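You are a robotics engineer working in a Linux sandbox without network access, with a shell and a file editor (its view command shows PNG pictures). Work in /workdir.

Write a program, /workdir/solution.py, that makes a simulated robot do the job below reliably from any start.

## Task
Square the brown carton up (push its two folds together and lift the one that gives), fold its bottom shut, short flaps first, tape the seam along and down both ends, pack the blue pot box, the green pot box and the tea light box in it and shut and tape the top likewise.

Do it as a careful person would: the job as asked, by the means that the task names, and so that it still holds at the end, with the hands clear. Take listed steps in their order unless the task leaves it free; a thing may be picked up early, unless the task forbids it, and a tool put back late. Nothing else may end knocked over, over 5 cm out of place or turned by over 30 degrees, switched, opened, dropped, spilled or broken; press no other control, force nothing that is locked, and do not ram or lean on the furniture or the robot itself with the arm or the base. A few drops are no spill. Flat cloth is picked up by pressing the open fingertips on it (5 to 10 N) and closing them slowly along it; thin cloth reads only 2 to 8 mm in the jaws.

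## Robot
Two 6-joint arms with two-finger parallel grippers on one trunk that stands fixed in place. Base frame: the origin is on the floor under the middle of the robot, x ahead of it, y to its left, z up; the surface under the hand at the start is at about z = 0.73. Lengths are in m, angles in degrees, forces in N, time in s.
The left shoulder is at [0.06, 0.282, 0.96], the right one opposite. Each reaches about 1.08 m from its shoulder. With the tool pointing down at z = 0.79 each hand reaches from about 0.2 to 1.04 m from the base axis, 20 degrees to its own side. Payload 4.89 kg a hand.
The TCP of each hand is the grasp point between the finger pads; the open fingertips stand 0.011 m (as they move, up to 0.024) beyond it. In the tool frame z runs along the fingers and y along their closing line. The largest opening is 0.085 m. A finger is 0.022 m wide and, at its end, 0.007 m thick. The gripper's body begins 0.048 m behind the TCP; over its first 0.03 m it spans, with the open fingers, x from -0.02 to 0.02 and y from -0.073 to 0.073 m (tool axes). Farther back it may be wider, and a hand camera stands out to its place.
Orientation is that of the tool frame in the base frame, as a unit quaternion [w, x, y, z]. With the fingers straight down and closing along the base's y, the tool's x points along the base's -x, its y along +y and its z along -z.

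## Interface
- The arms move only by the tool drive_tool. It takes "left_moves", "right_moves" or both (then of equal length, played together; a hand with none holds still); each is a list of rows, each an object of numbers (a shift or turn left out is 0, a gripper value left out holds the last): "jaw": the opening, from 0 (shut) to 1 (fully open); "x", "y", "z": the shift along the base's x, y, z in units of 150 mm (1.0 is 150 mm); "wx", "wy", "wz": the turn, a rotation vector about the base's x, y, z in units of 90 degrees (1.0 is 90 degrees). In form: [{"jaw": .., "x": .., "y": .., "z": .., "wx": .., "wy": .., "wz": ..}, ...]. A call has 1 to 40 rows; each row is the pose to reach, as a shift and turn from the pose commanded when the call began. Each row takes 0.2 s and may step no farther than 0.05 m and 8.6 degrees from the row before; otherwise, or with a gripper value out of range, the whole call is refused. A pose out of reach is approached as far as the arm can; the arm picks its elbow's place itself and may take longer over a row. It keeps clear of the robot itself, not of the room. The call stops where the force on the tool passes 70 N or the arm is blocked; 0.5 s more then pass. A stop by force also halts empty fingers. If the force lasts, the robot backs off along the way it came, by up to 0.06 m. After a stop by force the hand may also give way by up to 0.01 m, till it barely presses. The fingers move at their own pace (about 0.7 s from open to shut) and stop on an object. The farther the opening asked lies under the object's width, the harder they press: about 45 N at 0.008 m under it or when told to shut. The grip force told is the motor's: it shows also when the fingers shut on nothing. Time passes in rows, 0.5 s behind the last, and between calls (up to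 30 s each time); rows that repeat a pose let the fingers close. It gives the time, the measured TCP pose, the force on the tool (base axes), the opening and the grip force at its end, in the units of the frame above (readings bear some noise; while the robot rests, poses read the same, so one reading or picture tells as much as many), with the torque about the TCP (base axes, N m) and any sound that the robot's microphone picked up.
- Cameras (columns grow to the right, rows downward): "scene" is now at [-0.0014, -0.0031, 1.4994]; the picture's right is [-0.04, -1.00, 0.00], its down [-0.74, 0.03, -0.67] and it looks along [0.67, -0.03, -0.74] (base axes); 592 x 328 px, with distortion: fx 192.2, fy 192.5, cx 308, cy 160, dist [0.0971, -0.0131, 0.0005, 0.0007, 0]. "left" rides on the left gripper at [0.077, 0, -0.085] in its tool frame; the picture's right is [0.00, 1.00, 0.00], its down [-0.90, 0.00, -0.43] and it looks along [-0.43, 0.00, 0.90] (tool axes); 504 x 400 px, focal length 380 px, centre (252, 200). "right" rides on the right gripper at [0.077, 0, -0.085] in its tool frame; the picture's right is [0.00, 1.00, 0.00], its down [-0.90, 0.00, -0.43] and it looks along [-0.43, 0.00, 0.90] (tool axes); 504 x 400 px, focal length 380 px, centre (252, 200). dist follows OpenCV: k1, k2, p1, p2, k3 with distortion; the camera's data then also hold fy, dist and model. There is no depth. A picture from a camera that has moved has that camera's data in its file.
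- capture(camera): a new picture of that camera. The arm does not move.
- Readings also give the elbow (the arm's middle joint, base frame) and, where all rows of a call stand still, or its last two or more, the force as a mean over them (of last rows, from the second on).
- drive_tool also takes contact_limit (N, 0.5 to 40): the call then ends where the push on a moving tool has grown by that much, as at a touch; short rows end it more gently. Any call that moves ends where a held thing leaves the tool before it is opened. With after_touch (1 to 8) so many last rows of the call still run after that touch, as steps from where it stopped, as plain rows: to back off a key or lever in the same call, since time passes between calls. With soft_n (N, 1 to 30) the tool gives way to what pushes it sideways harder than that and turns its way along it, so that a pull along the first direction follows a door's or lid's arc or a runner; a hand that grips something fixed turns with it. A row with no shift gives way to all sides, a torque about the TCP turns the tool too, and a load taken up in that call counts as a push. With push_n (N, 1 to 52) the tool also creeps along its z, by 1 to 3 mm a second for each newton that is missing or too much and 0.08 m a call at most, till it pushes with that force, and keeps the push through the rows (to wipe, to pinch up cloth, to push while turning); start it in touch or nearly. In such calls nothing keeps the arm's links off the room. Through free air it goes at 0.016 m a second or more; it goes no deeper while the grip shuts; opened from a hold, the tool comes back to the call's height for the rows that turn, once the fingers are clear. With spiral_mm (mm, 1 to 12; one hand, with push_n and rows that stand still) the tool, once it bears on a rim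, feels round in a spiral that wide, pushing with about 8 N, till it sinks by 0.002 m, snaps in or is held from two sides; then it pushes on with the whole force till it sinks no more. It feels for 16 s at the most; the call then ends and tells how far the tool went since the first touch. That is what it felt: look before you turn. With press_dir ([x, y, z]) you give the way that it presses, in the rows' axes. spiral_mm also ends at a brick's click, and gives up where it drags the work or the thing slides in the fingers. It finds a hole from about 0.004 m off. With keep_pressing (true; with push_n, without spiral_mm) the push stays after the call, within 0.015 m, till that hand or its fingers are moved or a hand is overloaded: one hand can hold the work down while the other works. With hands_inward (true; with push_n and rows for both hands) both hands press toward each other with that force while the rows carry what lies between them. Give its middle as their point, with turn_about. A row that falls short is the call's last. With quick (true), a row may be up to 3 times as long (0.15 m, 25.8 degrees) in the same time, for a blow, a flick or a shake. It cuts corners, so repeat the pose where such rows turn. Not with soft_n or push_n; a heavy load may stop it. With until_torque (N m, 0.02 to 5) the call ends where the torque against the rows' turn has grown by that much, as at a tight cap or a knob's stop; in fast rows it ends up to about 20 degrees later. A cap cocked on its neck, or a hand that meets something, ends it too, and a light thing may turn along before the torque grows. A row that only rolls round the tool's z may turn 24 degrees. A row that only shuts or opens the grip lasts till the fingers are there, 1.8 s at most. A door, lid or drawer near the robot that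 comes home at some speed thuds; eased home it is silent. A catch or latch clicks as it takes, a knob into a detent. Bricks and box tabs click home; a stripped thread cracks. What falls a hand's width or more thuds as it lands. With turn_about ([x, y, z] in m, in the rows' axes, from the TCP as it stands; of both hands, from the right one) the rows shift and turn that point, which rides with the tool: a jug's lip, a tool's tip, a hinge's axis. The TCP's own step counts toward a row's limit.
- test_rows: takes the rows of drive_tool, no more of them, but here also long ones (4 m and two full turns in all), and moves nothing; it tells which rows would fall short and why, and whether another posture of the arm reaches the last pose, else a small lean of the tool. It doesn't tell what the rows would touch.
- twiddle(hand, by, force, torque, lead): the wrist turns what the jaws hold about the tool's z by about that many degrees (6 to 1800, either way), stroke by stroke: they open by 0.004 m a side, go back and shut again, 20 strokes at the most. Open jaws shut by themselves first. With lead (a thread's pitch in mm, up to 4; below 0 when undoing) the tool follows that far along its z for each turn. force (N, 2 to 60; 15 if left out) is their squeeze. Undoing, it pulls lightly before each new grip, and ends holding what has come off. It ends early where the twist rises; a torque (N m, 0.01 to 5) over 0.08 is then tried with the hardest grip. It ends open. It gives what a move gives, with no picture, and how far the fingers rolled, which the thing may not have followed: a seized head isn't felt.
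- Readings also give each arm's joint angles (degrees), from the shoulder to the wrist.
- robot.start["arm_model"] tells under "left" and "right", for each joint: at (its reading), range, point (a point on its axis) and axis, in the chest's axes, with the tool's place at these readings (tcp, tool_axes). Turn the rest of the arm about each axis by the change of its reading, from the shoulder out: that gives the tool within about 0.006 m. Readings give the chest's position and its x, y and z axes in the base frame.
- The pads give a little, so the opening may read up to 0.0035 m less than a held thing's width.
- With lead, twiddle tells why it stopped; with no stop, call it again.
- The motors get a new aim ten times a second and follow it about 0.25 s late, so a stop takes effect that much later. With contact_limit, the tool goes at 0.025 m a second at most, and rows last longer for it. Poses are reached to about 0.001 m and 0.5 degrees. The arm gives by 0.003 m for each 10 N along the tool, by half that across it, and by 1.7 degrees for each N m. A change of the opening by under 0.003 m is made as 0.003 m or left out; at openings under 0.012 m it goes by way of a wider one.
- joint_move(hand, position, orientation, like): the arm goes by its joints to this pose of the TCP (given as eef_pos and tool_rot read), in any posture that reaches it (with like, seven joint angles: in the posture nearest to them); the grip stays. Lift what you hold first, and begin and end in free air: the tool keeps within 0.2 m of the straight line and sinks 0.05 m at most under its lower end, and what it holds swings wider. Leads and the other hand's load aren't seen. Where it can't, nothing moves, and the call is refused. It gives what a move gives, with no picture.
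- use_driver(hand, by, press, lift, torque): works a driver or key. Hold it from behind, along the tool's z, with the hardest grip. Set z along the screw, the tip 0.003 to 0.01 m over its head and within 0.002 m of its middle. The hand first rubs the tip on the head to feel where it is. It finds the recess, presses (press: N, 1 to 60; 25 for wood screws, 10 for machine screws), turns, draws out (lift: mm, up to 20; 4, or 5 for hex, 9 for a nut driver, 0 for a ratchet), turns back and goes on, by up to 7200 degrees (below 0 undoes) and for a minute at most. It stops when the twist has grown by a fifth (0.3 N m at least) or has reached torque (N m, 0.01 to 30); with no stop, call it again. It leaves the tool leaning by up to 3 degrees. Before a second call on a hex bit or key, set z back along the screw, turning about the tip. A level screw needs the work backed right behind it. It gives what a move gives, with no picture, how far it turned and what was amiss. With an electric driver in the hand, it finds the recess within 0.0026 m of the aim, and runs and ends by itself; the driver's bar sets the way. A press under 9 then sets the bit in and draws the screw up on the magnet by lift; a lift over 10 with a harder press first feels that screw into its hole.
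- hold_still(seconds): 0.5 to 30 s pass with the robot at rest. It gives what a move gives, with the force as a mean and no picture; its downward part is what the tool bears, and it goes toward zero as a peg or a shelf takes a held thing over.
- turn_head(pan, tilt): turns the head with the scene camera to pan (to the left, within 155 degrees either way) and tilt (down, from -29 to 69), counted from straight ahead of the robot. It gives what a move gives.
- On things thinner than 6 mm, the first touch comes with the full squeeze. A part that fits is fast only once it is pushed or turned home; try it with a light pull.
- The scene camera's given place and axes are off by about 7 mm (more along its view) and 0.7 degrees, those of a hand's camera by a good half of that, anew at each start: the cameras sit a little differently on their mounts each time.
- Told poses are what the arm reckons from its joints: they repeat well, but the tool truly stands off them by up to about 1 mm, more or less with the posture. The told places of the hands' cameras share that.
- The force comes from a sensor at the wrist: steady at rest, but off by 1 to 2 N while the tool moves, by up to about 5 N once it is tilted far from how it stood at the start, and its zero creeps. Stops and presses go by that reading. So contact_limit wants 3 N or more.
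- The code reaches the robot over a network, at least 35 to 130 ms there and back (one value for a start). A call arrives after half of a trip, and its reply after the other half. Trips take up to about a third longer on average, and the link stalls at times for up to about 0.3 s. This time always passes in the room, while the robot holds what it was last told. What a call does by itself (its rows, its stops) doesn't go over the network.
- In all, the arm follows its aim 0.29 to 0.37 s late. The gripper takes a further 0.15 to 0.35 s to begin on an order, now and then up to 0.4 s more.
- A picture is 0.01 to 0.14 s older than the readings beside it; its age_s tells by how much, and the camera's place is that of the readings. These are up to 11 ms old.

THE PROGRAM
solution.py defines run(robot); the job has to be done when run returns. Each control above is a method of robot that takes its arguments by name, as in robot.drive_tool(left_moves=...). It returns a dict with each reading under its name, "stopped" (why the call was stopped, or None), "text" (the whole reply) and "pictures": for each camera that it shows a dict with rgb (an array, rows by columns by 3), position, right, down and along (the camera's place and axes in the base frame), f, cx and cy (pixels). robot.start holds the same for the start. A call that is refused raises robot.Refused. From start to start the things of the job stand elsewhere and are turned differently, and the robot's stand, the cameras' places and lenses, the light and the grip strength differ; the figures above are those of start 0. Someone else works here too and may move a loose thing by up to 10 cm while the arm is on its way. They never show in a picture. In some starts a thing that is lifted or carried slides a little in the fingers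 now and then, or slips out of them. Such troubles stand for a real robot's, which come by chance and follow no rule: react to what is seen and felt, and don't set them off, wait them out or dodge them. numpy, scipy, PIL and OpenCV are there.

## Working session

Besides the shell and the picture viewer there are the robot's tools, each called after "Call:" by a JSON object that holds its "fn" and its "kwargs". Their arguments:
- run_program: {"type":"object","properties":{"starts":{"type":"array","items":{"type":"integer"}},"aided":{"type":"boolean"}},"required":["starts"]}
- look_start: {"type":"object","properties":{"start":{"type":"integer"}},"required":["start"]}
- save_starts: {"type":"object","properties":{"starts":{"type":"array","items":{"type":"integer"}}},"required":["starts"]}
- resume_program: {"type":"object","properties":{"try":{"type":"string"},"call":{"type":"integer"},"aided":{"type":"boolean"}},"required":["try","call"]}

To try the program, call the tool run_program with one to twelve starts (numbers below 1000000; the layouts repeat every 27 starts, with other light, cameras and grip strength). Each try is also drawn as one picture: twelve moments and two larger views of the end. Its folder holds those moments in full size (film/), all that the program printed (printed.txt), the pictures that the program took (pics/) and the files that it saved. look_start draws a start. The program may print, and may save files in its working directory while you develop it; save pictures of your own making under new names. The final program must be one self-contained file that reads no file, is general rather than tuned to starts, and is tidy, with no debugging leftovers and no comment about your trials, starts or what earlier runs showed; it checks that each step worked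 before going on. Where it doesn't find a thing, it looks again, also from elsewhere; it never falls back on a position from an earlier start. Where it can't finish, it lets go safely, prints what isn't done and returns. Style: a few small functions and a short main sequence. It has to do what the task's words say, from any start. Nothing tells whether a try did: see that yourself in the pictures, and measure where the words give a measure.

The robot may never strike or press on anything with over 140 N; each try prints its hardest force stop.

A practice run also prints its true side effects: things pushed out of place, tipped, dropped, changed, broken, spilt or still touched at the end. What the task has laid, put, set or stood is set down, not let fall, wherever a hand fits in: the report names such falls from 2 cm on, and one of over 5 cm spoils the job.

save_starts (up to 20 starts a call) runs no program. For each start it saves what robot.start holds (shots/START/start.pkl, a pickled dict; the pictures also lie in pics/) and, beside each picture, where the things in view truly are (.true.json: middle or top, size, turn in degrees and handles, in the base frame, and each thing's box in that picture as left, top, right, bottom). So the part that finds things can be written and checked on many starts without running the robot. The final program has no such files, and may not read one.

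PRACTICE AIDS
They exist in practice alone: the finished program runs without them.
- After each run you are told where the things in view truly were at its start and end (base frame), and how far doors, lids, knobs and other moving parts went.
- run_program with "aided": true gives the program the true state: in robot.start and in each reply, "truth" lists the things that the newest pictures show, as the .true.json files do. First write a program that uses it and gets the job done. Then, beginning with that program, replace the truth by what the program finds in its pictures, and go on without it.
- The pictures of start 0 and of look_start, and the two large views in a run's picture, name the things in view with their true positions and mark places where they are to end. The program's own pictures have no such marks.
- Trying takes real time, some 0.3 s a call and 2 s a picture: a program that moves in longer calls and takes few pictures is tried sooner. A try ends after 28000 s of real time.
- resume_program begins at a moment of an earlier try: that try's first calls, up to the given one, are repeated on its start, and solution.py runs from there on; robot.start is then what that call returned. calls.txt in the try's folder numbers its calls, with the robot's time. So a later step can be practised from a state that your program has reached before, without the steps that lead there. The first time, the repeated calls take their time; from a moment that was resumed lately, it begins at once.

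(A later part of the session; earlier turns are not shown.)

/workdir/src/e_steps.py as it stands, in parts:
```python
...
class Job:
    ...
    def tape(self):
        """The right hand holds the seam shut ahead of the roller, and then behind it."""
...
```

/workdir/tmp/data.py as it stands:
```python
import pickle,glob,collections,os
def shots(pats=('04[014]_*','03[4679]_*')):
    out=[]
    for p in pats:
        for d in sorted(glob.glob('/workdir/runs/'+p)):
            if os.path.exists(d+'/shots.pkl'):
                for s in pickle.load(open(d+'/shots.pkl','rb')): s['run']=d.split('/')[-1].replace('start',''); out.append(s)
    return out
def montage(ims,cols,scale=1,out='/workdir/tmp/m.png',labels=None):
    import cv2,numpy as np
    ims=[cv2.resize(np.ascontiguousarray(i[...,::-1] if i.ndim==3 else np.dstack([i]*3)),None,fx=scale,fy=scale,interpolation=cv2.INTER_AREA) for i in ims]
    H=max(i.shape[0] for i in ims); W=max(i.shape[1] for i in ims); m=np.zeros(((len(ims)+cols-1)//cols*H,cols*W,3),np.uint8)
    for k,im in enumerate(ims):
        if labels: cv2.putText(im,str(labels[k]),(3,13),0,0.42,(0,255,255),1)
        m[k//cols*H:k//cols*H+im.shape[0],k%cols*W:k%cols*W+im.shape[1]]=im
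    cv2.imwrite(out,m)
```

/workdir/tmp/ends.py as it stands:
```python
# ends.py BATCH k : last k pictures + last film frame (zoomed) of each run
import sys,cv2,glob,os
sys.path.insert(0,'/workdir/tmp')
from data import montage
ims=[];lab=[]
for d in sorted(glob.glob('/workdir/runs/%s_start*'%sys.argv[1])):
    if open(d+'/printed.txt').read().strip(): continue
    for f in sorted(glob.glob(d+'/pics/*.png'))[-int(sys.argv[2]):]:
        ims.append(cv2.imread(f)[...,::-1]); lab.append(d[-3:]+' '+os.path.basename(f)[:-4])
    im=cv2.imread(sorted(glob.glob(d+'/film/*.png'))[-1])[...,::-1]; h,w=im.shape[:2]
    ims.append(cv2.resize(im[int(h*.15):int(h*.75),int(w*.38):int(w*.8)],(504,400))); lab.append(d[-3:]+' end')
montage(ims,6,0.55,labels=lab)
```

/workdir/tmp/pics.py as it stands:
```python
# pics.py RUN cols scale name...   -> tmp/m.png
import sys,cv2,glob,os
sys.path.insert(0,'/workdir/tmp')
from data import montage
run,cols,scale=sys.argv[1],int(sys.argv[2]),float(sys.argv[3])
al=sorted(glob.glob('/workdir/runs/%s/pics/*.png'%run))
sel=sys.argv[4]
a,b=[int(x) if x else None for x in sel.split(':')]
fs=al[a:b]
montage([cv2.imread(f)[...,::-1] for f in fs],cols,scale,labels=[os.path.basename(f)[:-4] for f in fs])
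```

Call:
{"fn": "run_program", "kwargs": {"starts": [173,174,175,176,177,178,179,180,181,182,183,184], "aided": false}}

```text
start 173: the program ran to its end; ended at 971 s after 409 calls; force stops 0; side effects: none; picture: runs/061_start173/film.png
truly, at the start (base frame, m): brown carton middle [0.681, 0.267, 0.744], turned -130.0 degrees; blue pot box middle [0.485, 0.034, 0.763], turned -1.0 degrees; brown carton inside top [0.647, 0.296, 0.815], turned -130.0 degrees; green pot box middle [0.481, -0.125, 0.763], turned 161.0 degrees; tea light box middle [0.38, 0.083, 0.759], turned 18.0 degrees; brown carton right top flap middle [0.635, 0.084, 0.746], turned to -0.0 degrees (shut 90.0, open 0.0); brown carton back top flap middle [0.657, 0.105, 0.753], turned to 0.0 degrees (shut 90.0, open 0.0); brown carton left bottom flap middle [0.637, 0.343, 0.75], turned to 0.0 degrees (shut 90.0, open 0.0); brown carton right wall middle [0.572, 0.137, 0.746], turned to 2.0 degrees (shut 90.0, open 0.0); brown carton front bottom flap middle [0.615, 0.323, 0.744], turned to 0.0 degrees (shut 90.0, open 0.0); brown carton back wall middle [0.591, 0.16, 0.753], turned to 178.0 degrees (shut 90.0, open 0.0); brown carton left wall middle [0.701, 0.29, 0.75], turned to 2.0 degrees (shut 90.0, open 0.0); brown carton left top flap middle [0.764, 0.237, 0.75], turned to 0.0 degrees (shut 90.0, open 0.0); brown carton back bottom flap middle [0.525, 0.216, 0.753], turned to 0.0 degrees (shut 90.0, open 0.0); slotted kiln shelf middle [0.626, -0.18, 0.598], turned -135.0 degrees; brown carton front top flap middle [0.747, 0.212, 0.744], turned to 0.0 degrees (shut 90.0, open 0.0)
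truly, at the end (base frame, m): brown carton middle [0.614, 0.006, 0.794], turned -142.0 degrees; brown carton back wall middle [0.525, 0.119, 0.794], turned to 90.8 degrees (shut 90.0, open 0.0); brown carton back top flap middle [0.547, 0.091, 0.844], turned to 91.2 degrees (shut 90.0, open 0.0); brown carton left top flap middle [0.623, 0.103, 0.834], turned to 101.2 degrees (shut 90.0, open 0.0)
truly, parts that move: brown carton right top flap turns from 90 (shut) to 0 (open) degrees: -0 at the start, -0 to 172 on the way, 106.1 at the end; brown carton back top flap turns from 90 (shut) to 0 (open) degrees: 0 at the start, -97.4 to 91.3 on the way, 91.2 at the end; brown carton left bottom flap turns from 90 (shut) to 0 (open) degrees: 0 at the start, 0 to 172 on the way, 96.5 at the end; brown carton right wall turns from 90 (shut) to 0 (open) degrees: 2 at the start, 2 to 135 on the way, 89.2 at the end; brown carton front bottom flap turns from 90 (shut) to 0 (open) degrees: 0 at the start, 0 to 91.4 on the way, 90.5 at the end; brown carton back wall turns from 90 (shut) to 0 (open) degrees: 178 at the start, 45 to 178 on the way, 90.8 at the end; brown carton left wall turns from 90 (shut) to 0 (open) degrees: 2 at the start, 2 to 135 on the way, 89.2 at the end; brown carton left top flap turns from 90 (shut) to 0 (open) degrees: 0 at the start, 0 to 172 on the way, 101.2 at the end

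start 174: the program ran to its end; ended at 924 s after 407 calls; force stops 0; side effects: none; picture: runs/061_start174/film.png
truly, at the start (base frame, m): blue pot box middle [0.685, -0.178, 0.763], turned -57.0 degrees; brown carton inside top [0.781, 0.204, 0.815], turned -135.0 degrees; green pot box middle [0.494, 0.066, 0.763], turned 91.0 degrees; tea light box middle [0.44, -0.077, 0.76], turned 159.0 degrees; brown carton back bottom flap middle [0.653, 0.135, 0.753], turned to 0.0 degrees (shut 90.0, open 0.0); brown carton front bottom flap middle [0.752, 0.234, 0.744], turned to 0.0 degrees (shut 90.0, open 0.0); brown carton right bottom flap middle [0.634, 0.111, 0.746], turned to -0.0 degrees (shut 90.0, open 0.0); brown carton left bottom flap middle [0.776, 0.252, 0.75], turned to 0.0 degrees (shut 90.0, open 0.0); brown carton back wall middle [0.714, 0.074, 0.753], turned to 178.0 degrees (shut 90.0, open 0.0); brown carton right wall middle [0.692, 0.052, 0.746], turned to 2.0 degrees (shut 90.0, open 0.0); brown carton left wall middle [0.834, 0.194, 0.75], turned to 2.0 degrees (shut 90.0, open 0.0); packing board middle [0.77, 0.116, 0.736], turned -135.0 degrees; brown carton right top flap middle [0.75, -0.006, 0.746], turned to -0.0 degrees (shut 90.0, open 0.0)
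truly, at the end (base frame, m): brown carton middle [0.583, -0.06, 0.794], turned -142.0 degrees
truly, parts that move: brown carton back bottom flap turns from 90 (shut) to 0 (open) degrees: 0 at the start, 0 to 90.7 on the way, 90.1 at the end; brown carton front bottom flap turns from 90 (shut) to 0 (open) degrees: 0 at the start, 0 to 90.6 on the way, 90.1 at the end; brown carton right bottom flap turns from 90 (shut) to 0 (open) degrees: -0 at the start, -0 to 172 on the way, 99.6 at the end; brown carton left bottom flap turns from 90 (shut) to 0 (open) degrees: 0 at the start, 0 to 172 on the way, 95.7 at the end; brown carton back wall turns from 90 (shut) to 0 (open) degrees: 178 at the start, 45 to 178 on the way, 92.6 at the end; brown carton right wall turns from 90 (shut) to 0 (open) degrees: 2 at the start, 2 to 135 on the way, 87.4 at the end; brown carton left wall turns from 90 (shut) to 0 (open) degrees: 2 at the start, 2 to 135 on the way, 87.4 at the end; brown carton right top flap turns from 90 (shut) to 0 (open) degrees: -0 at the start, -0 to 172 on the way, 100.7 at the end

start 175: the program ran to its end; ended at 827 s after 365 calls; force stops 0; side effects: none; picture: runs/061_start175/film.png
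truly, at the start (base frame, m): brown carton middle [0.666, 0.176, 0.744], turned -134.0 degrees; blue pot box middle [0.286, -0.004, 0.763], turned -50.0 degrees; brown carton inside top [0.634, 0.206, 0.815], turned -134.0 degrees; green pot box middle [0.552, -0.173, 0.763], turned -22.0 degrees; tea light box middle [0.367, -0.13, 0.76], turned -86.0 degrees; brown carton right top flap middle [0.609, -0.004, 0.746], turned to -0.0 degrees (shut 90.0, open 0.0); brown carton back top flap middle [0.632, 0.015, 0.753], turned to 0.0 degrees (shut 90.0, open 0.0); brown carton right wall middle [0.549, 0.053, 0.746], turned to 2.0 degrees (shut 90.0, open 0.0); red tape gun middle [0.834, 0.339, 0.771], turned -49.0 degrees; brown carton left bottom flap middle [0.628, 0.254, 0.75], turned to 0.0 degrees (shut 90.0, open 0.0); carton leaflet middle [0.831, -0.179, 0.863], turned -127.0 degrees; brown carton back wall middle [0.57, 0.074, 0.753], turned to 178.0 degrees (shut 90.0, open 0.0); brown carton front bottom flap middle [0.604, 0.235, 0.744], turned to 0.0 degrees (shut 90.0, open 0.0); brown carton left wall middle [0.687, 0.197, 0.75], turned to 2.0 degrees (shut 90.0, open 0.0); brown carton back bottom flap middle [0.507, 0.134, 0.753], turned to 0.0 degrees (shut 90.0, open 0.0); packing board middle [0.625, 0.118, 0.736], turned -134.0 degrees
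truly, at the end (base frame, m): brown carton middle [0.627, 0.081, 0.794], turned -134.0 degrees; brown carton back top flap middle [0.547, 0.153, 0.844], turned to 91.0 degrees (shut 90.0, open 0.0); brown carton back wall middle [0.522, 0.178, 0.794], turned to 91.4 degrees (shut 90.0, open 0.0); brown carton left top flap middle [0.621, 0.177, 0.834], turned to 101.0 degrees (shut 90.0, open 0.0); brown carton left wall middle [0.645, 0.203, 0.794], turned to 88.6 degrees (shut 90.0, open 0.0); brown carton front top flap middle [0.602, 0.105, 0.845], turned to 90.8 degrees (shut 90.0, open 0.0); brown carton right top flap middle [0.527, 0.081, 0.832], turned to 104.1 degrees (shut 90.0, open 0.0)
truly, parts that move: brown carton right top flap turns from 90 (shut) to 0 (open) degrees: -0 at the start, -0 to 172 on the way, 104.1 at the end; brown carton back top flap turns from 90 (shut) to 0 (open) degrees: 0 at the start, -98 to 91 on the way, 91 at the end; brown carton right wall turns from 90 (shut) to 0 (open) degrees: 2 at the start, 2 to 135 on the way, 88.6 at the end; brown carton left bottom flap turns from 90 (shut) to 0 (open) degrees: 0 at the start, 0 to 172 on the way, 96.3 at the end; brown carton back wall turns from 90 (shut) to 0 (open) degrees: 178 at the start, 45 to 178 on the way, 91.4 at the end; brown carton front bottom flap turns from 90 (shut) to 0 (open) degrees: 0 at the start, 0 to 90.9 on the way, 90.2 at the end; brown carton left wall turns from 90 (shut) to 0 (open) degrees: 2 at the start, 2 to 135 on the way, 88.6 at the end; brown carton back bottom flap turns from 90 (shut) to 0 (open) degrees: 0 at the start, 0 to 90.8 on the way, 90.3 at the end

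start 176: the program ran to its end; ended at 843 s after 362 calls; force stops 0; side effects: none; picture: runs/061_start176/film.png
truly, at the start (base frame, m): blue pot box middle [0.407, -0.205, 0.763], turned 103.0 degrees; brown carton inside top [0.625, 0.164, 0.815], turned -112.0 degrees; green pot box middle [0.312, -0.027, 0.76], turned 39.0 degrees; tea light box middle [0.401, -0.111, 0.76], turned -135.0 degrees; brown carton left bottom flap middle [0.601, 0.206, 0.75], turned to 0.0 degrees (shut 90.0, open 0.0); brown carton front bottom flap middle [0.586, 0.179, 0.744], turned to 0.0 degrees (shut 90.0, open 0.0); carton leaflet middle [0.863, -0.188, 0.863], turned -127.0 degrees; brown carton left wall middle [0.677, 0.176, 0.75], turned to 2.0 degrees (shut 90.0, open 0.0); brown carton right top flap middle [0.68, -0.041, 0.746], turned to -0.0 degrees (shut 90.0, open 0.0); brown carton back top flap middle [0.695, -0.014, 0.753], turned to 0.0 degrees (shut 90.0, open 0.0); brown carton right wall middle [0.603, -0.011, 0.746], turned to 2.0 degrees (shut 90.0, open 0.0); brown carton back wall middle [0.615, 0.018, 0.753], turned to 178.0 degrees (shut 90.0, open 0.0); brown carton back bottom flap middle [0.534, 0.049, 0.753], turned to 0.0 degrees (shut 90.0, open 0.0); brown carton left top flap middle [0.754, 0.145, 0.75], turned to 0.0 degrees (shut 90.0, open 0.0); packing board middle [0.653, 0.056, 0.736], turned -136.0 degrees; brown carton front top flap middle [0.746, 0.116, 0.744], turned to 0.0 degrees (shut 90.0, open 0.0)
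truly, at the end (base frame, m): brown carton middle [0.647, -0.012, 0.794], turned -136.0 degrees
truly, parts that move: brown carton left bottom flap turns from 90 (shut) to 0 (open) degrees: 0 at the start, 0 to 172 on the way, 96.1 at the end; brown carton front bottom flap turns from 90 (shut) to 0 (open) degrees: 0 at the start, 0 to 91.2 on the way, 90.4 at the end; brown carton left wall turns from 90 (shut) to 0 (open) degrees: 2 at the start, 2 to 135 on the way, 89.1 at the end; brown carton right top flap turns from 90 (shut) to 0 (open) degrees: -0 at the start, -0 to 172 on the way, 105.3 at the end; brown carton back top flap turns from 90 (shut) to 0 (open) degrees: 0 at the start, -97.7 to 91.2 on the way, 91.2 at the end; brown carton right wall turns from 90 (shut) to 0 (open) degrees: 2 at the start, 2 to 135 on the way, 89.1 at the end; brown carton back wall turns from 90 (shut) to 0 (open) degrees: 178 at the start, 45 to 178 on the way, 90.9 at the end; brown carton back bottom flap turns from 90 (shut) to 0 (open) degrees: 0 at the start, 0 to 91.1 on the way, 90.5 at the end

start 177: the program ran to its end; ended at 827 s after 359 calls; force stops 0; side effects: none; picture: runs/061_start177/film.png
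truly, at the start (base frame, m): blue pot box middle [0.576, -0.217, 0.763], turned 35.0 degrees; brown carton inside top [0.704, 0.208, 0.815], turned -136.0 degrees; green pot box middle [0.588, -0.11, 0.763], turned 92.0 degrees; tea light box middle [0.409, -0.107, 0.76], turned -112.0 degrees; brown carton back bottom flap middle [0.575, 0.14, 0.753], turned to 0.0 degrees (shut 90.0, open 0.0); brown carton right bottom flap middle [0.556, 0.117, 0.746], turned to -0.0 degrees (shut 90.0, open 0.0); brown carton front bottom flap middle [0.675, 0.238, 0.744], turned to 0.0 degrees (shut 90.0, open 0.0); brown carton back wall middle [0.635, 0.079, 0.753], turned to 178.0 degrees (shut 90.0, open 0.0); brown carton left bottom flap middle [0.699, 0.256, 0.75], turned to 0.0 degrees (shut 90.0, open 0.0); brown carton right wall middle [0.613, 0.057, 0.746], turned to 2.0 degrees (shut 90.0, open 0.0); packing board middle [0.692, 0.12, 0.736], turned -136.0 degrees; brown carton right top flap middle [0.671, -0.001, 0.746], turned to -0.0 degrees (shut 90.0, open 0.0); brown carton left wall middle [0.757, 0.197, 0.75], turned to 2.0 degrees (shut 90.0, open 0.0); brown carton back top flap middle [0.695, 0.017, 0.753], turned to 0.0 degrees (shut 90.0, open 0.0); brown carton front top flap middle [0.795, 0.114, 0.744], turned to 0.0 degrees (shut 90.0, open 0.0); brown carton left top flap middle [0.814, 0.138, 0.75], turned to 0.0 degrees (shut 90.0, open 0.0)
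truly, at the end (base frame, m): brown carton middle [0.653, 0.06, 0.794], turned -135.0 degrees; brown carton back top flap middle [0.574, 0.135, 0.845], turned to 90.8 degrees (shut 90.0, open 0.0); brown carton back wall middle [0.549, 0.16, 0.794], turned to 91.5 degrees (shut 90.0, open 0.0); brown carton left top flap middle [0.649, 0.157, 0.834], turned to 101.3 degrees (shut 90.0, open 0.0); brown carton left wall middle [0.673, 0.182, 0.794], turned to 88.5 degrees (shut 90.0, open 0.0)
truly, parts that move: brown carton back bottom flap turns from 90 (shut) to 0 (open) degrees: 0 at the start, 0 to 90.8 on the way, 90.3 at the end; brown carton right bottom flap turns from 90 (shut) to 0 (open) degrees: -0 at the start, -0 to 172 on the way, 98 at the end; brown carton front bottom flap turns from 90 (shut) to 0 (open) degrees: 0 at the start, 0 to 90.9 on the way, 90.2 at the end; brown carton back wall turns from 90 (shut) to 0 (open) degrees: 178 at the start, 45 to 178 on the way, 91.5 at the end; brown carton left bottom flap turns from 90 (shut) to 0 (open) degrees: 0 at the start, 0 to 172 on the way, 98.2 at the end; brown carton right wall turns from 90 (shut) to 0 (open) degrees: 2 at the start, 2 to 135 on the way, 88.5 at the end; brown carton right top flap turns from 90 (shut) to 0 (open) degrees: -0 at the start, -0 to 172 on the way, 101.2 at the end; brown carton left wall turns from 90 (shut) to 0 (open) degrees: 2 at the start, 2 to 135 on the way, 88.5 at the end

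start 178: the program ran to its end; ended at 899 s after 390 calls; force stops 0; side effects: none; picture: runs/061_start178/film.png
truly, at the start (base frame, m): brown carton middle [0.75, 0.167, 0.744], turned -134.0 degrees; blue pot box middle [0.485, -0.163, 0.763], turned 98.0 degrees; brown carton inside top [0.718, 0.198, 0.815], turned -134.0 degrees; green pot box middle [0.536, -0.266, 0.763], turned 73.0 degrees; tea light box middle [0.449, 0.006, 0.76], turned 79.0 degrees; brown carton left bottom flap middle [0.712, 0.246, 0.75], turned to 0.0 degrees (shut 90.0, open 0.0); brown carton front bottom flap middle [0.688, 0.227, 0.744], turned to 0.0 degrees (shut 90.0, open 0.0); brown carton left wall middle [0.771, 0.189, 0.75], turned to 2.0 degrees (shut 90.0, open 0.0); red tape gun middle [0.919, 0.328, 0.771], turned -49.0 degrees; brown carton left top flap middle [0.83, 0.131, 0.75], turned to 0.0 degrees (shut 90.0, open 0.0); packing board middle [0.708, 0.11, 0.736], turned -134.0 degrees; brown carton back bottom flap middle [0.59, 0.127, 0.753], turned to 0.0 degrees (shut 90.0, open 0.0); brown carton front top flap middle [0.812, 0.107, 0.744], turned to 0.0 degrees (shut 90.0, open 0.0); brown carton back wall middle [0.652, 0.067, 0.753], turned to 178.0 degrees (shut 90.0, open 0.0); brown carton right bottom flap middle [0.572, 0.103, 0.746], turned to -0.0 degrees (shut 90.0, open 0.0); brown carton right top flap middle [0.69, -0.012, 0.746], turned to -0.0 degrees (shut 90.0, open 0.0)
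truly, at the end (base frame, m): brown carton middle [0.653, 0.027, 0.794], turned -133.0 degrees; brown carton back top flap middle [0.57, 0.096, 0.845], turned to 90.6 degrees (shut 90.0, open 0.0); brown carton back wall middle [0.544, 0.12, 0.794], turned to 92.6 degrees (shut 90.0, open 0.0); brown carton left top flap middle [0.645, 0.122, 0.835], turned to 100.5 degrees (shut 90.0, open 0.0)
truly, parts that move: brown carton left bottom flap turns from 90 (shut) to 0 (open) degrees: 0 at the start, 0 to 172 on the way, 96.3 at the end; brown carton front bottom flap turns from 90 (shut) to 0 (open) degrees: 0 at the start, 0 to 90.6 on the way, 90.1 at the end; brown carton left wall turns from 90 (shut) to 0 (open) degrees: 2 at the start, 2 to 135 on the way, 87.4 at the end; brown carton left top flap turns from 90 (shut) to 0 (open) degrees: 0 at the start, 0 to 172 on the way, 100.5 at the end; brown carton back bottom flap turns from 90 (shut) to 0 (open) degrees: 0 at the start, 0 to 90.7 on the way, 90.1 at the end; brown carton front top flap turns from 90 (shut) to 0 (open) degrees: 0 at the start, -98.8 to 90.6 on the way, 90.6 at the end; brown carton back wall turns from 90 (shut) to 0 (open) degrees: 178 at the start, 45 to 178 on the way, 92.6 at the end; brown carton right bottom flap turns from 90 (shut) to 0 (open) degrees: -0 at the start, -0 to 172 on the way, 99.5 at the end

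start 179: the program ran to its end; ended at 893 s after 385 calls; force stops 0; side effects: none; picture: runs/061_start179/film.png
truly, at the start (base frame, m): brown carton middle [0.753, 0.141, 0.744], turned -128.0 degrees; blue pot box middle [0.682, -0.169, 0.763], turned 38.0 degrees; brown carton inside top [0.718, 0.168, 0.815], turned -128.0 degrees; green pot box middle [0.569, -0.239, 0.763], turned 9.0 degrees; tea light box middle [0.486, -0.024, 0.76], turned 140.0 degrees; brown carton right wall middle [0.65, 0.006, 0.746], turned to 2.0 degrees (shut 90.0, open 0.0); brown carton right top flap middle [0.715, -0.044, 0.746], turned to -0.0 degrees (shut 90.0, open 0.0); brown carton right bottom flap middle [0.584, 0.057, 0.746], turned to -0.0 degrees (shut 90.0, open 0.0); brown carton back wall middle [0.668, 0.03, 0.753], turned to 178.0 degrees (shut 90.0, open 0.0); brown carton back top flap middle [0.736, -0.022, 0.753], turned to 0.0 degrees (shut 90.0, open 0.0); brown carton left bottom flap middle [0.707, 0.215, 0.75], turned to 0.0 degrees (shut 90.0, open 0.0); brown carton back bottom flap middle [0.6, 0.083, 0.753], turned to 0.0 degrees (shut 90.0, open 0.0); brown carton front bottom flap middle [0.685, 0.194, 0.744], turned to 0.0 degrees (shut 90.0, open 0.0); brown carton left wall middle [0.772, 0.165, 0.75], turned to 2.0 degrees (shut 90.0, open 0.0); packing board middle [0.742, 0.087, 0.736], turned -137.0 degrees; brown carton left top flap middle [0.837, 0.115, 0.75], turned to 0.0 degrees (shut 90.0, open 0.0)
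truly, at the end (base frame, m): brown carton middle [0.569, -0.048, 0.794], turned -135.0 degrees
truly, parts that move: brown carton right wall turns from 90 (shut) to 0 (open) degrees: 2 at the start, 2 to 135 on the way, 88.3 at the end; brown carton right top flap turns from 90 (shut) to 0 (open) degrees: -0 at the start, -0 to 172 on the way, 101.9 at the end; brown carton right bottom flap turns from 90 (shut) to 0 (open) degrees: -0 at the start, -0 to 172 on the way, 98.2 at the end; brown carton back wall turns from 90 (shut) to 0 (open) degrees: 178 at the start, 45 to 178 on the way, 91.7 at the end; brown carton back top flap turns from 90 (shut) to 0 (open) degrees: 0 at the start, -100 to 90.8 on the way, 90.8 at the end; brown carton left bottom flap turns from 90 (shut) to 0 (open) degrees: 0 at the start, 0 to 172 on the way, 97.8 at the end; brown carton back bottom flap turns from 90 (shut) to 0 (open) degrees: 0 at the start, 0 to 90.8 on the way, 90.2 at the end; brown carton front bottom flap turns from 90 (shut) to 0 (open) degrees: 0 at the start, 0 to 90.8 on the way, 90.2 at the end

start 180: the program ran to its end; ended at 910 s after 393 calls; force stops 0; side effects: none; picture: runs/061_start180/film.png
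truly, at the start (base frame, m): blue pot box middle [0.436, -0.062, 0.763], turned 141.0 degrees; brown carton inside top [0.636, 0.216, 0.815], turned -135.0 degrees; green pot box middle [0.415, -0.212, 0.763], turned -34.0 degrees; tea light box middle [0.323, -0.022, 0.76], turned -26.0 degrees; brown carton right top flap middle [0.605, 0.006, 0.746], turned to -0.0 degrees (shut 90.0, open 0.0); brown carton back top flap middle [0.629, 0.025, 0.753], turned to 0.0 degrees (shut 90.0, open 0.0); brown carton right wall middle [0.547, 0.064, 0.746], turned to 2.0 degrees (shut 90.0, open 0.0); brown carton back wall middle [0.568, 0.086, 0.753], turned to 178.0 degrees (shut 90.0, open 0.0); brown carton left bottom flap middle [0.631, 0.264, 0.75], turned to 0.0 degrees (shut 90.0, open 0.0); carton leaflet middle [0.827, -0.212, 0.863], turned -132.0 degrees; brown carton front bottom flap middle [0.606, 0.246, 0.744], turned to 0.0 degrees (shut 90.0, open 0.0); red tape gun middle [0.839, 0.343, 0.771], turned -50.0 degrees; brown carton back bottom flap middle [0.507, 0.147, 0.753], turned to 0.0 degrees (shut 90.0, open 0.0); packing board middle [0.625, 0.128, 0.736], turned -135.0 degrees; brown carton left wall middle [0.689, 0.206, 0.75], turned to 2.0 degrees (shut 90.0, open 0.0); brown carton front top flap middle [0.728, 0.123, 0.744], turned to 0.0 degrees (shut 90.0, open 0.0)
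truly, at the end (base frame, m): brown carton middle [0.622, 0.09, 0.794], turned -135.0 degrees; brown carton back top flap middle [0.542, 0.162, 0.845], turned to 90.6 degrees (shut 90.0, open 0.0); brown carton back wall middle [0.516, 0.187, 0.794], turned to 92.5 degrees (shut 90.0, open 0.0); brown carton left top flap middle [0.617, 0.185, 0.835], turned to 100.7 degrees (shut 90.0, open 0.0); brown carton left wall middle [0.641, 0.211, 0.794], turned to 87.5 degrees (shut 90.0, open 0.0); brown carton front top flap middle [0.597, 0.115, 0.845], turned to 90.6 degrees (shut 90.0, open 0.0); brown carton right top flap middle [0.521, 0.092, 0.834], turned to 101.0 degrees (shut 90.0, open 0.0)
truly, parts that move: brown carton right top flap turns from 90 (shut) to 0 (open) degrees: -0 at the start, -0 to 172 on the way, 101 at the end; brown carton back top flap turns from 90 (shut) to 0 (open) degrees: 0 at the start, -100.5 to 90.7 on the way, 90.6 at the end; brown carton right wall turns from 90 (shut) to 0 (open) degrees: 2 at the start, 2 to 135 on the way, 87.5 at the end; brown carton back wall turns from 90 (shut) to 0 (open) degrees: 178 at the start, 45 to 178 on the way, 92.5 at the end; brown carton left bottom flap turns from 90 (shut) to 0 (open) degrees: 0 at the start, 0 to 172 on the way, 100.3 at the end; brown carton front bottom flap turns from 90 (shut) to 0 (open) degrees: 0 at the start, 0 to 90.7 on the way, 90.1 at the end; brown carton back bottom flap turns from 90 (shut) to 0 (open) degrees: 0 at the start, 0 to 90.6 on the way, 90 at the end; brown carton left wall turns from 90 (shut) to 0 (open) degrees: 2 at the start, 2 to 135 on the way, 87.5 at the end

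start 181: the program ran to its end; ended at 926 s after 402 calls; force stops 0; side effects: none; picture: runs/061_start181/film.png
truly, at the start (base frame, m): brown carton middle [0.66, 0.179, 0.744], turned -124.0 degrees; blue pot box middle [0.55, -0.119, 0.763], turned 21.0 degrees; brown carton inside top [0.623, 0.204, 0.815], turned -124.0 degrees; green pot box middle [0.358, -0.199, 0.763], turned -37.0 degrees; tea light box middle [0.388, -0.046, 0.76], turned 23.0 degrees; brown carton left bottom flap middle [0.609, 0.25, 0.75], turned to 0.0 degrees (shut 90.0, open 0.0); brown carton front bottom flap middle [0.589, 0.228, 0.744], turned to 0.0 degrees (shut 90.0, open 0.0); brown carton left wall middle [0.677, 0.204, 0.75], turned to 2.0 degrees (shut 90.0, open 0.0); brown carton right top flap middle [0.632, -0.008, 0.746], turned to -0.0 degrees (shut 90.0, open 0.0); brown carton right wall middle [0.564, 0.039, 0.746], turned to 2.0 degrees (shut 90.0, open 0.0); brown carton back top flap middle [0.652, 0.015, 0.753], turned to 0.0 degrees (shut 90.0, open 0.0); brown carton back bottom flap middle [0.51, 0.112, 0.753], turned to 0.0 degrees (shut 90.0, open 0.0); brown carton back wall middle [0.581, 0.064, 0.753], turned to 178.0 degrees (shut 90.0, open 0.0); brown carton left top flap middle [0.745, 0.157, 0.75], turned to 0.0 degrees (shut 90.0, open 0.0); brown carton front top flap middle [0.731, 0.13, 0.744], turned to 0.0 degrees (shut 90.0, open 0.0); brown carton right bottom flap middle [0.496, 0.085, 0.746], turned to -0.0 degrees (shut 90.0, open 0.0)
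truly, at the end (base frame, m): brown carton middle [0.644, 0.051, 0.794], turned -132.0 degrees; brown carton back top flap middle [0.562, 0.122, 0.844], turned to 91.1 degrees (shut 90.0, open 0.0); brown carton back wall middle [0.536, 0.146, 0.794], turned to 91.0 degrees (shut 90.0, open 0.0); brown carton left top flap middle [0.635, 0.148, 0.834], turned to 101.5 degrees (shut 90.0, open 0.0); brown carton left wall middle [0.659, 0.174, 0.794], turned to 89.0 degrees (shut 90.0, open 0.0)
truly, parts that move: brown carton left bottom flap turns from 90 (shut) to 0 (open) degrees: 0 at the start, 0 to 172 on the way, 98.1 at the end; brown carton front bottom flap turns from 90 (shut) to 0 (open) degrees: 0 at the start, 0 to 91.2 on the way, 90.4 at the end; brown carton left wall turns from 90 (shut) to 0 (open) degrees: 2 at the start, 2 to 135 on the way, 89 at the end; brown carton right top flap turns from 90 (shut) to 0 (open) degrees: -0 at the start, -0 to 172 on the way, 105.2 at the end; brown carton right wall turns from 90 (shut) to 0 (open) degrees: 2 at the start, 2 to 135 on the way, 89 at the end; brown carton back top flap turns from 90 (shut) to 0 (open) degrees: 0 at the start, -97.2 to 91.2 on the way, 91.1 at the end; brown carton back bottom flap turns from 90 (shut) to 0 (open) degrees: 0 at the start, 0 to 91 on the way, 90.4 at the end; brown carton back wall turns from 90 (shut) to 0 (open) degrees: 178 at the start, 45 to 178 on the way, 91 at the end

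start 182: the program ran to its end; ended at 358 s after 137 calls; force stops 0; side effects: none; picture: runs/061_start182/film.png
truly, at the start (base frame, m): blue pot box middle [0.58, -0.181, 0.763], turned -159.0 degrees; brown carton inside top [0.658, 0.142, 0.815], turned -134.0 degrees; green pot box middle [0.305, -0.129, 0.763], turned 59.0 degrees; tea light box middle [0.359, -0.011, 0.76], turned 13.0 degrees; brown carton left bottom flap middle [0.652, 0.19, 0.75], turned to 0.0 degrees (shut 90.0, open 0.0); brown carton front bottom flap middle [0.629, 0.171, 0.744], turned to 0.0 degrees (shut 90.0, open 0.0); brown carton back bottom flap middle [0.531, 0.071, 0.753], turned to 0.0 degrees (shut 90.0, open 0.0); brown carton left wall middle [0.711, 0.132, 0.75], turned to 2.0 degrees (shut 90.0, open 0.0); brown carton right bottom flap middle [0.512, 0.047, 0.746], turned to -0.0 degrees (shut 90.0, open 0.0); packing board middle [0.649, 0.054, 0.736], turned -134.0 degrees; brown carton back wall middle [0.593, 0.011, 0.753], turned to 178.0 degrees (shut 90.0, open 0.0); brown carton right top flap middle [0.63, -0.068, 0.746], turned to -0.0 degrees (shut 90.0, open 0.0); brown carton back top flap middle [0.654, -0.05, 0.753], turned to 0.0 degrees (shut 90.0, open 0.0); brown carton right wall middle [0.571, -0.011, 0.746], turned to 2.0 degrees (shut 90.0, open 0.0); brown carton left top flap middle [0.77, 0.075, 0.75], turned to 0.0 degrees (shut 90.0, open 0.0); brown carton front top flap middle [0.752, 0.051, 0.744], turned to 0.0 degrees (shut 90.0, open 0.0)
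truly, at the end (base frame, m): brown carton middle [0.563, 0.142, 0.863], turned -131.0 degrees; blue pot box middle [0.58, -0.181, 0.763], turned -159.0 degrees; green pot box middle [0.305, -0.129, 0.763], turned 59.0 degrees; tea light box middle [0.359, -0.011, 0.76], turned 13.0 degrees; brown carton front bottom flap middle [0.585, 0.123, 0.935], turned to 53.3 degrees (shut 90.0, open 0.0); brown carton left bottom flap middle [0.658, 0.144, 0.903], turned to 101.9 degrees (shut 90.0, open 0.0); brown carton front top flap middle [0.563, 0.141, 0.777], turned to 0.3 degrees (shut 90.0, open 0.0)
truly, parts that move: brown carton left bottom flap turns from 90 (shut) to 0 (open) degrees: 0 at the start, 0 to 172 on the way, 101.9 at the end; brown carton front bottom flap turns from 90 (shut) to 0 (open) degrees: 0 at the start, 0 to 90.7 on the way, 53.3 at the end; brown carton back bottom flap turns from 90 (shut) to 0 (open) degrees: 0 at the start, 0 to 90.6 on the way, 53.4 at the end; brown carton left wall turns from 90 (shut) to 0 (open) degrees: 2 at the start, 2 to 135 on the way, 87.2 at the end; brown carton right bottom flap turns from 90 (shut) to 0 (open) degrees: -0 at the start, -0 to 172 on the way, 99.6 at the end; brown carton back wall turns from 90 (shut) to 0 (open) degrees: 178 at the start, 45 to 178 on the way, 92.8 at the end; brown carton right top flap turns from 90 (shut) to 0 (open) degrees: -0 at the start, -0 to 0.1 on the way, 0.1 at the end; brown carton back top flap turns from 90 (shut) to 0 (open) degrees: 0 at the start, 0 to 1.7 on the way, 1.4 at the end
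Stopped: nothing was felt where something should be. Not done: tape the seam of the bottom, turn the carton over, spread the long flaps, pack the blue pot box, pack the green pot box, pack the tea light box, fold the short flaps of the top, fold the long flaps of the top, tape the seam of the top, take the hands away.

start 183: the program ran to its end; ended at 880 s after 392 calls; force stops 0; side effects: none; picture: runs/061_start183/film.png
truly, at the start (base frame, m): brown carton middle [0.674, 0.106, 0.744], turned -138.0 degrees; blue pot box middle [0.384, -0.045, 0.763], turned 28.0 degrees; brown carton inside top [0.644, 0.138, 0.815], turned -138.0 degrees; green pot box middle [0.436, -0.111, 0.763], turned 17.0 degrees; tea light box middle [0.344, -0.201, 0.76], turned 132.0 degrees; brown carton left bottom flap middle [0.641, 0.187, 0.75], turned to 0.0 degrees (shut 90.0, open 0.0); red tape gun middle [0.853, 0.257, 0.771], turned -53.0 degrees; brown carton left wall middle [0.697, 0.126, 0.75], turned to 2.0 degrees (shut 90.0, open 0.0); brown carton front bottom flap middle [0.616, 0.169, 0.744], turned to 0.0 degrees (shut 90.0, open 0.0); brown carton right top flap middle [0.604, -0.07, 0.746], turned to -0.0 degrees (shut 90.0, open 0.0); brown carton back top flap middle [0.629, -0.053, 0.753], turned to 0.0 degrees (shut 90.0, open 0.0); carton leaflet middle [0.781, -0.233, 0.863], turned -137.0 degrees; brown carton right wall middle [0.549, -0.009, 0.746], turned to 2.0 degrees (shut 90.0, open 0.0); brown carton left top flap middle [0.752, 0.065, 0.75], turned to 0.0 degrees (shut 90.0, open 0.0); brown carton back wall middle [0.571, 0.011, 0.753], turned to 178.0 degrees (shut 90.0, open 0.0); brown carton front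 top flap middle [0.733, 0.042, 0.744], turned to 0.0 degrees (shut 90.0, open 0.0)
truly, at the end (base frame, m): brown carton middle [0.643, 0.054, 0.794], turned -137.0 degrees; brown carton back top flap middle [0.57, 0.133, 0.844], turned to 91.2 degrees (shut 90.0, open 0.0); brown carton back wall middle [0.546, 0.159, 0.794], turned to 90.2 degrees (shut 90.0, open 0.0); brown carton left top flap middle [0.644, 0.152, 0.834], turned to 101.9 degrees (shut 90.0, open 0.0); brown carton left wall middle [0.67, 0.175, 0.794], turned to 89.8 degrees (shut 90.0, open 0.0)
truly, parts that move: brown carton left bottom flap turns from 90 (shut) to 0 (open) degrees: 0 at the start, 0 to 172 on the way, 98.4 at the end; brown carton left wall turns from 90 (shut) to 0 (open) degrees: 2 at the start, 2 to 135 on the way, 89.8 at the end; brown carton front bottom flap turns from 90 (shut) to 0 (open) degrees: 0 at the start, 0 to 91.4 on the way, 90.7 at the end; brown carton right top flap turns from 90 (shut) to 0 (open) degrees: -0 at the start, -0 to 172 on the way, 102.4 at the end; brown carton back top flap turns from 90 (shut) to 0 (open) degrees: 0 at the start, -96.7 to 91.2 on the way, 91.2 at the end; brown carton right wall turns from 90 (shut) to 0 (open) degrees: 2 at the start, 2 to 135 on the way, 89.8 at the end; brown carton left top flap turns from 90 (shut) to 0 (open) degrees: 0 at the start, 0 to 172 on the way, 101.9 at the end; brown carton back wall turns from 90 (shut) to 0 (open) degrees: 178 at the start, 45 to 178 on the way, 90.2 at the end

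start 184: the program ran to its end; ended at 877 s after 380 calls; force stops 0; side effects: none; picture: runs/061_start184/film.png
truly, at the start (base frame, m): brown carton middle [0.738, 0.24, 0.744], turned -138.0 degrees; blue pot box middle [0.584, -0.091, 0.763], turned -5.0 degrees; brown carton inside top [0.708, 0.272, 0.815], turned -138.0 degrees; green pot box middle [0.479, -0.159, 0.763], turned 146.0 degrees; tea light box middle [0.499, 0.033, 0.76], turned -118.0 degrees; brown carton left bottom flap middle [0.705, 0.321, 0.75], turned to 0.0 degrees (shut 90.0, open 0.0); brown carton front bottom flap middle [0.68, 0.303, 0.744], turned to 0.0 degrees (shut 90.0, open 0.0); brown carton left wall middle [0.761, 0.26, 0.75], turned to 2.0 degrees (shut 90.0, open 0.0); brown carton back bottom flap middle [0.577, 0.209, 0.753], turned to 0.0 degrees (shut 90.0, open 0.0); packing board middle [0.693, 0.185, 0.736], turned -138.0 degrees; brown carton back wall middle [0.635, 0.145, 0.753], turned to 178.0 degrees (shut 90.0, open 0.0); red tape gun middle [0.917, 0.39, 0.771], turned -53.0 degrees; brown carton left top flap middle [0.816, 0.199, 0.75], turned to 0.0 degrees (shut 90.0, open 0.0); brown carton front top flap middle [0.797, 0.176, 0.744], turned to 0.0 degrees (shut 90.0, open 0.0); brown carton right wall middle [0.613, 0.125, 0.746], turned to 2.0 degrees (shut 90.0, open 0.0); carton leaflet middle [0.864, -0.169, 0.863], turned -134.0 degrees
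truly, at the end (base frame, m): brown carton middle [0.558, 0.061, 0.794], turned -137.0 degrees; brown carton back top flap middle [0.48, 0.135, 0.845], turned to 90.6 degrees (shut 90.0, open 0.0); brown carton left top flap middle [0.556, 0.156, 0.834], turned to 100.7 degrees (shut 90.0, open 0.0); brown carton back wall middle [0.455, 0.161, 0.794], turned to 92.6 degrees (shut 90.0, open 0.0); brown carton left wall middle [0.58, 0.181, 0.794], turned to 87.4 degrees (shut 90.0, open 0.0); brown carton front top flap middle [0.534, 0.087, 0.845], turned to 90.6 degrees (shut 90.0, open 0.0); brown carton right top flap middle [0.457, 0.066, 0.834], turned to 100.9 degrees (shut 90.0, open 0.0)
truly, parts that move: brown carton left bottom flap turns from 90 (shut) to 0 (open) degrees: 0 at the start, 0 to 172 on the way, 100 at the end; brown carton front bottom flap turns from 90 (shut) to 0 (open) degrees: 0 at the start, 0 to 90.7 on the way, 90.1 at the end; brown carton left wall turns from 90 (shut) to 0 (open) degrees: 2 at the start, 2 to 135 on the way, 87.4 at the end; brown carton back bottom flap turns from 90 (shut) to 0 (open) degrees: 0 at the start, 0 to 90.6 on the way, 90.1 at the end; brown carton back wall turns from 90 (shut) to 0 (open) degrees: 178 at the start, 45 to 178 on the way, 92.6 at the end; brown carton left top flap turns from 90 (shut) to 0 (open) degrees: 0 at the start, 0 to 172 on the way, 100.7 at the end; brown carton front top flap turns from 90 (shut) to 0 (open) degrees: 0 at the start, -98.7 to 90.7 on the way, 90.6 at the end; brown carton right wall turns from 90 (shut) to 0 (open) degrees: 2 at the start, 2 to 135 on the way, 87.4 at the end
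```

```bash
cd /workdir
python3 tmp/ends.py 061 3 && cp tmp/m.png tmp/m1.png; python3 tmp/pics.py 061_start182 4 0.75 -12: && cp tmp/m.png tmp/m2.png; tail -62 runs/061_start182/calls.txt | tr '\n' ';'
```

```text
76 207.3 s capture;77 217.4 s drive_tool;78 219.2 s drive_tool;79 219.3 s capture;80 223.2 s drive_tool;81 231.4 s drive_tool;82 233.1 s drive_tool;83 233.2 s capture;84 240.1 s drive_tool;85 241.8 s drive_tool;86 241.9 s capture;87 248.7 s drive_tool;88 250.4 s drive_tool;89 250.5 s capture;90 257.1 s drive_tool;91 258.8 s drive_tool;92 260.1 s drive_tool;93 261.2 s drive_tool;94 261.4 s capture;95 264.3 s drive_tool;96 264.4 s capture;97 269.1 s drive_tool;98 269.2 s capture;99 275.1 s drive_tool;100 277.6 s drive_tool;101 279.5 s drive_tool;102 279.6 s capture;103 290.9 s drive_tool;104 292.4 s drive_tool;105 292.5 s capture;106 296.9 s drive_tool;107 298.2 s drive_tool;108 299.5 s drive_tool;109 300.8 s drive_tool;110 302.1 s drive_tool;111 303.4 s drive_tool;112 304.7 s drive_tool;113 306.0 s drive_tool;114 307.3 s drive_tool;115 308.6 s drive_tool;116 309.9 s drive_tool;117 311.2 s drive_tool;118 314.1 s drive_tool;119 317.0 s drive_tool;120 317.1 s capture;121 327.1 s drive_tool;122 328.8 s drive_tool;123 328.9 s capture;124 335.1 s drive_tool;125 336.4 s drive_tool;126 337.7 s drive_tool;127 339.0 s drive_tool;128 340.3 s drive_tool;129 341.6 s drive_tool;130 342.9 s drive_tool;131 344.2 s drive_tool;132 345.5 s drive_tool;133 348.7 s drive_tool;134 350.0 s drive_tool;135 351.3 s drive_tool;136 351.4 s capture;137 357.5 s drive_tool;
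```

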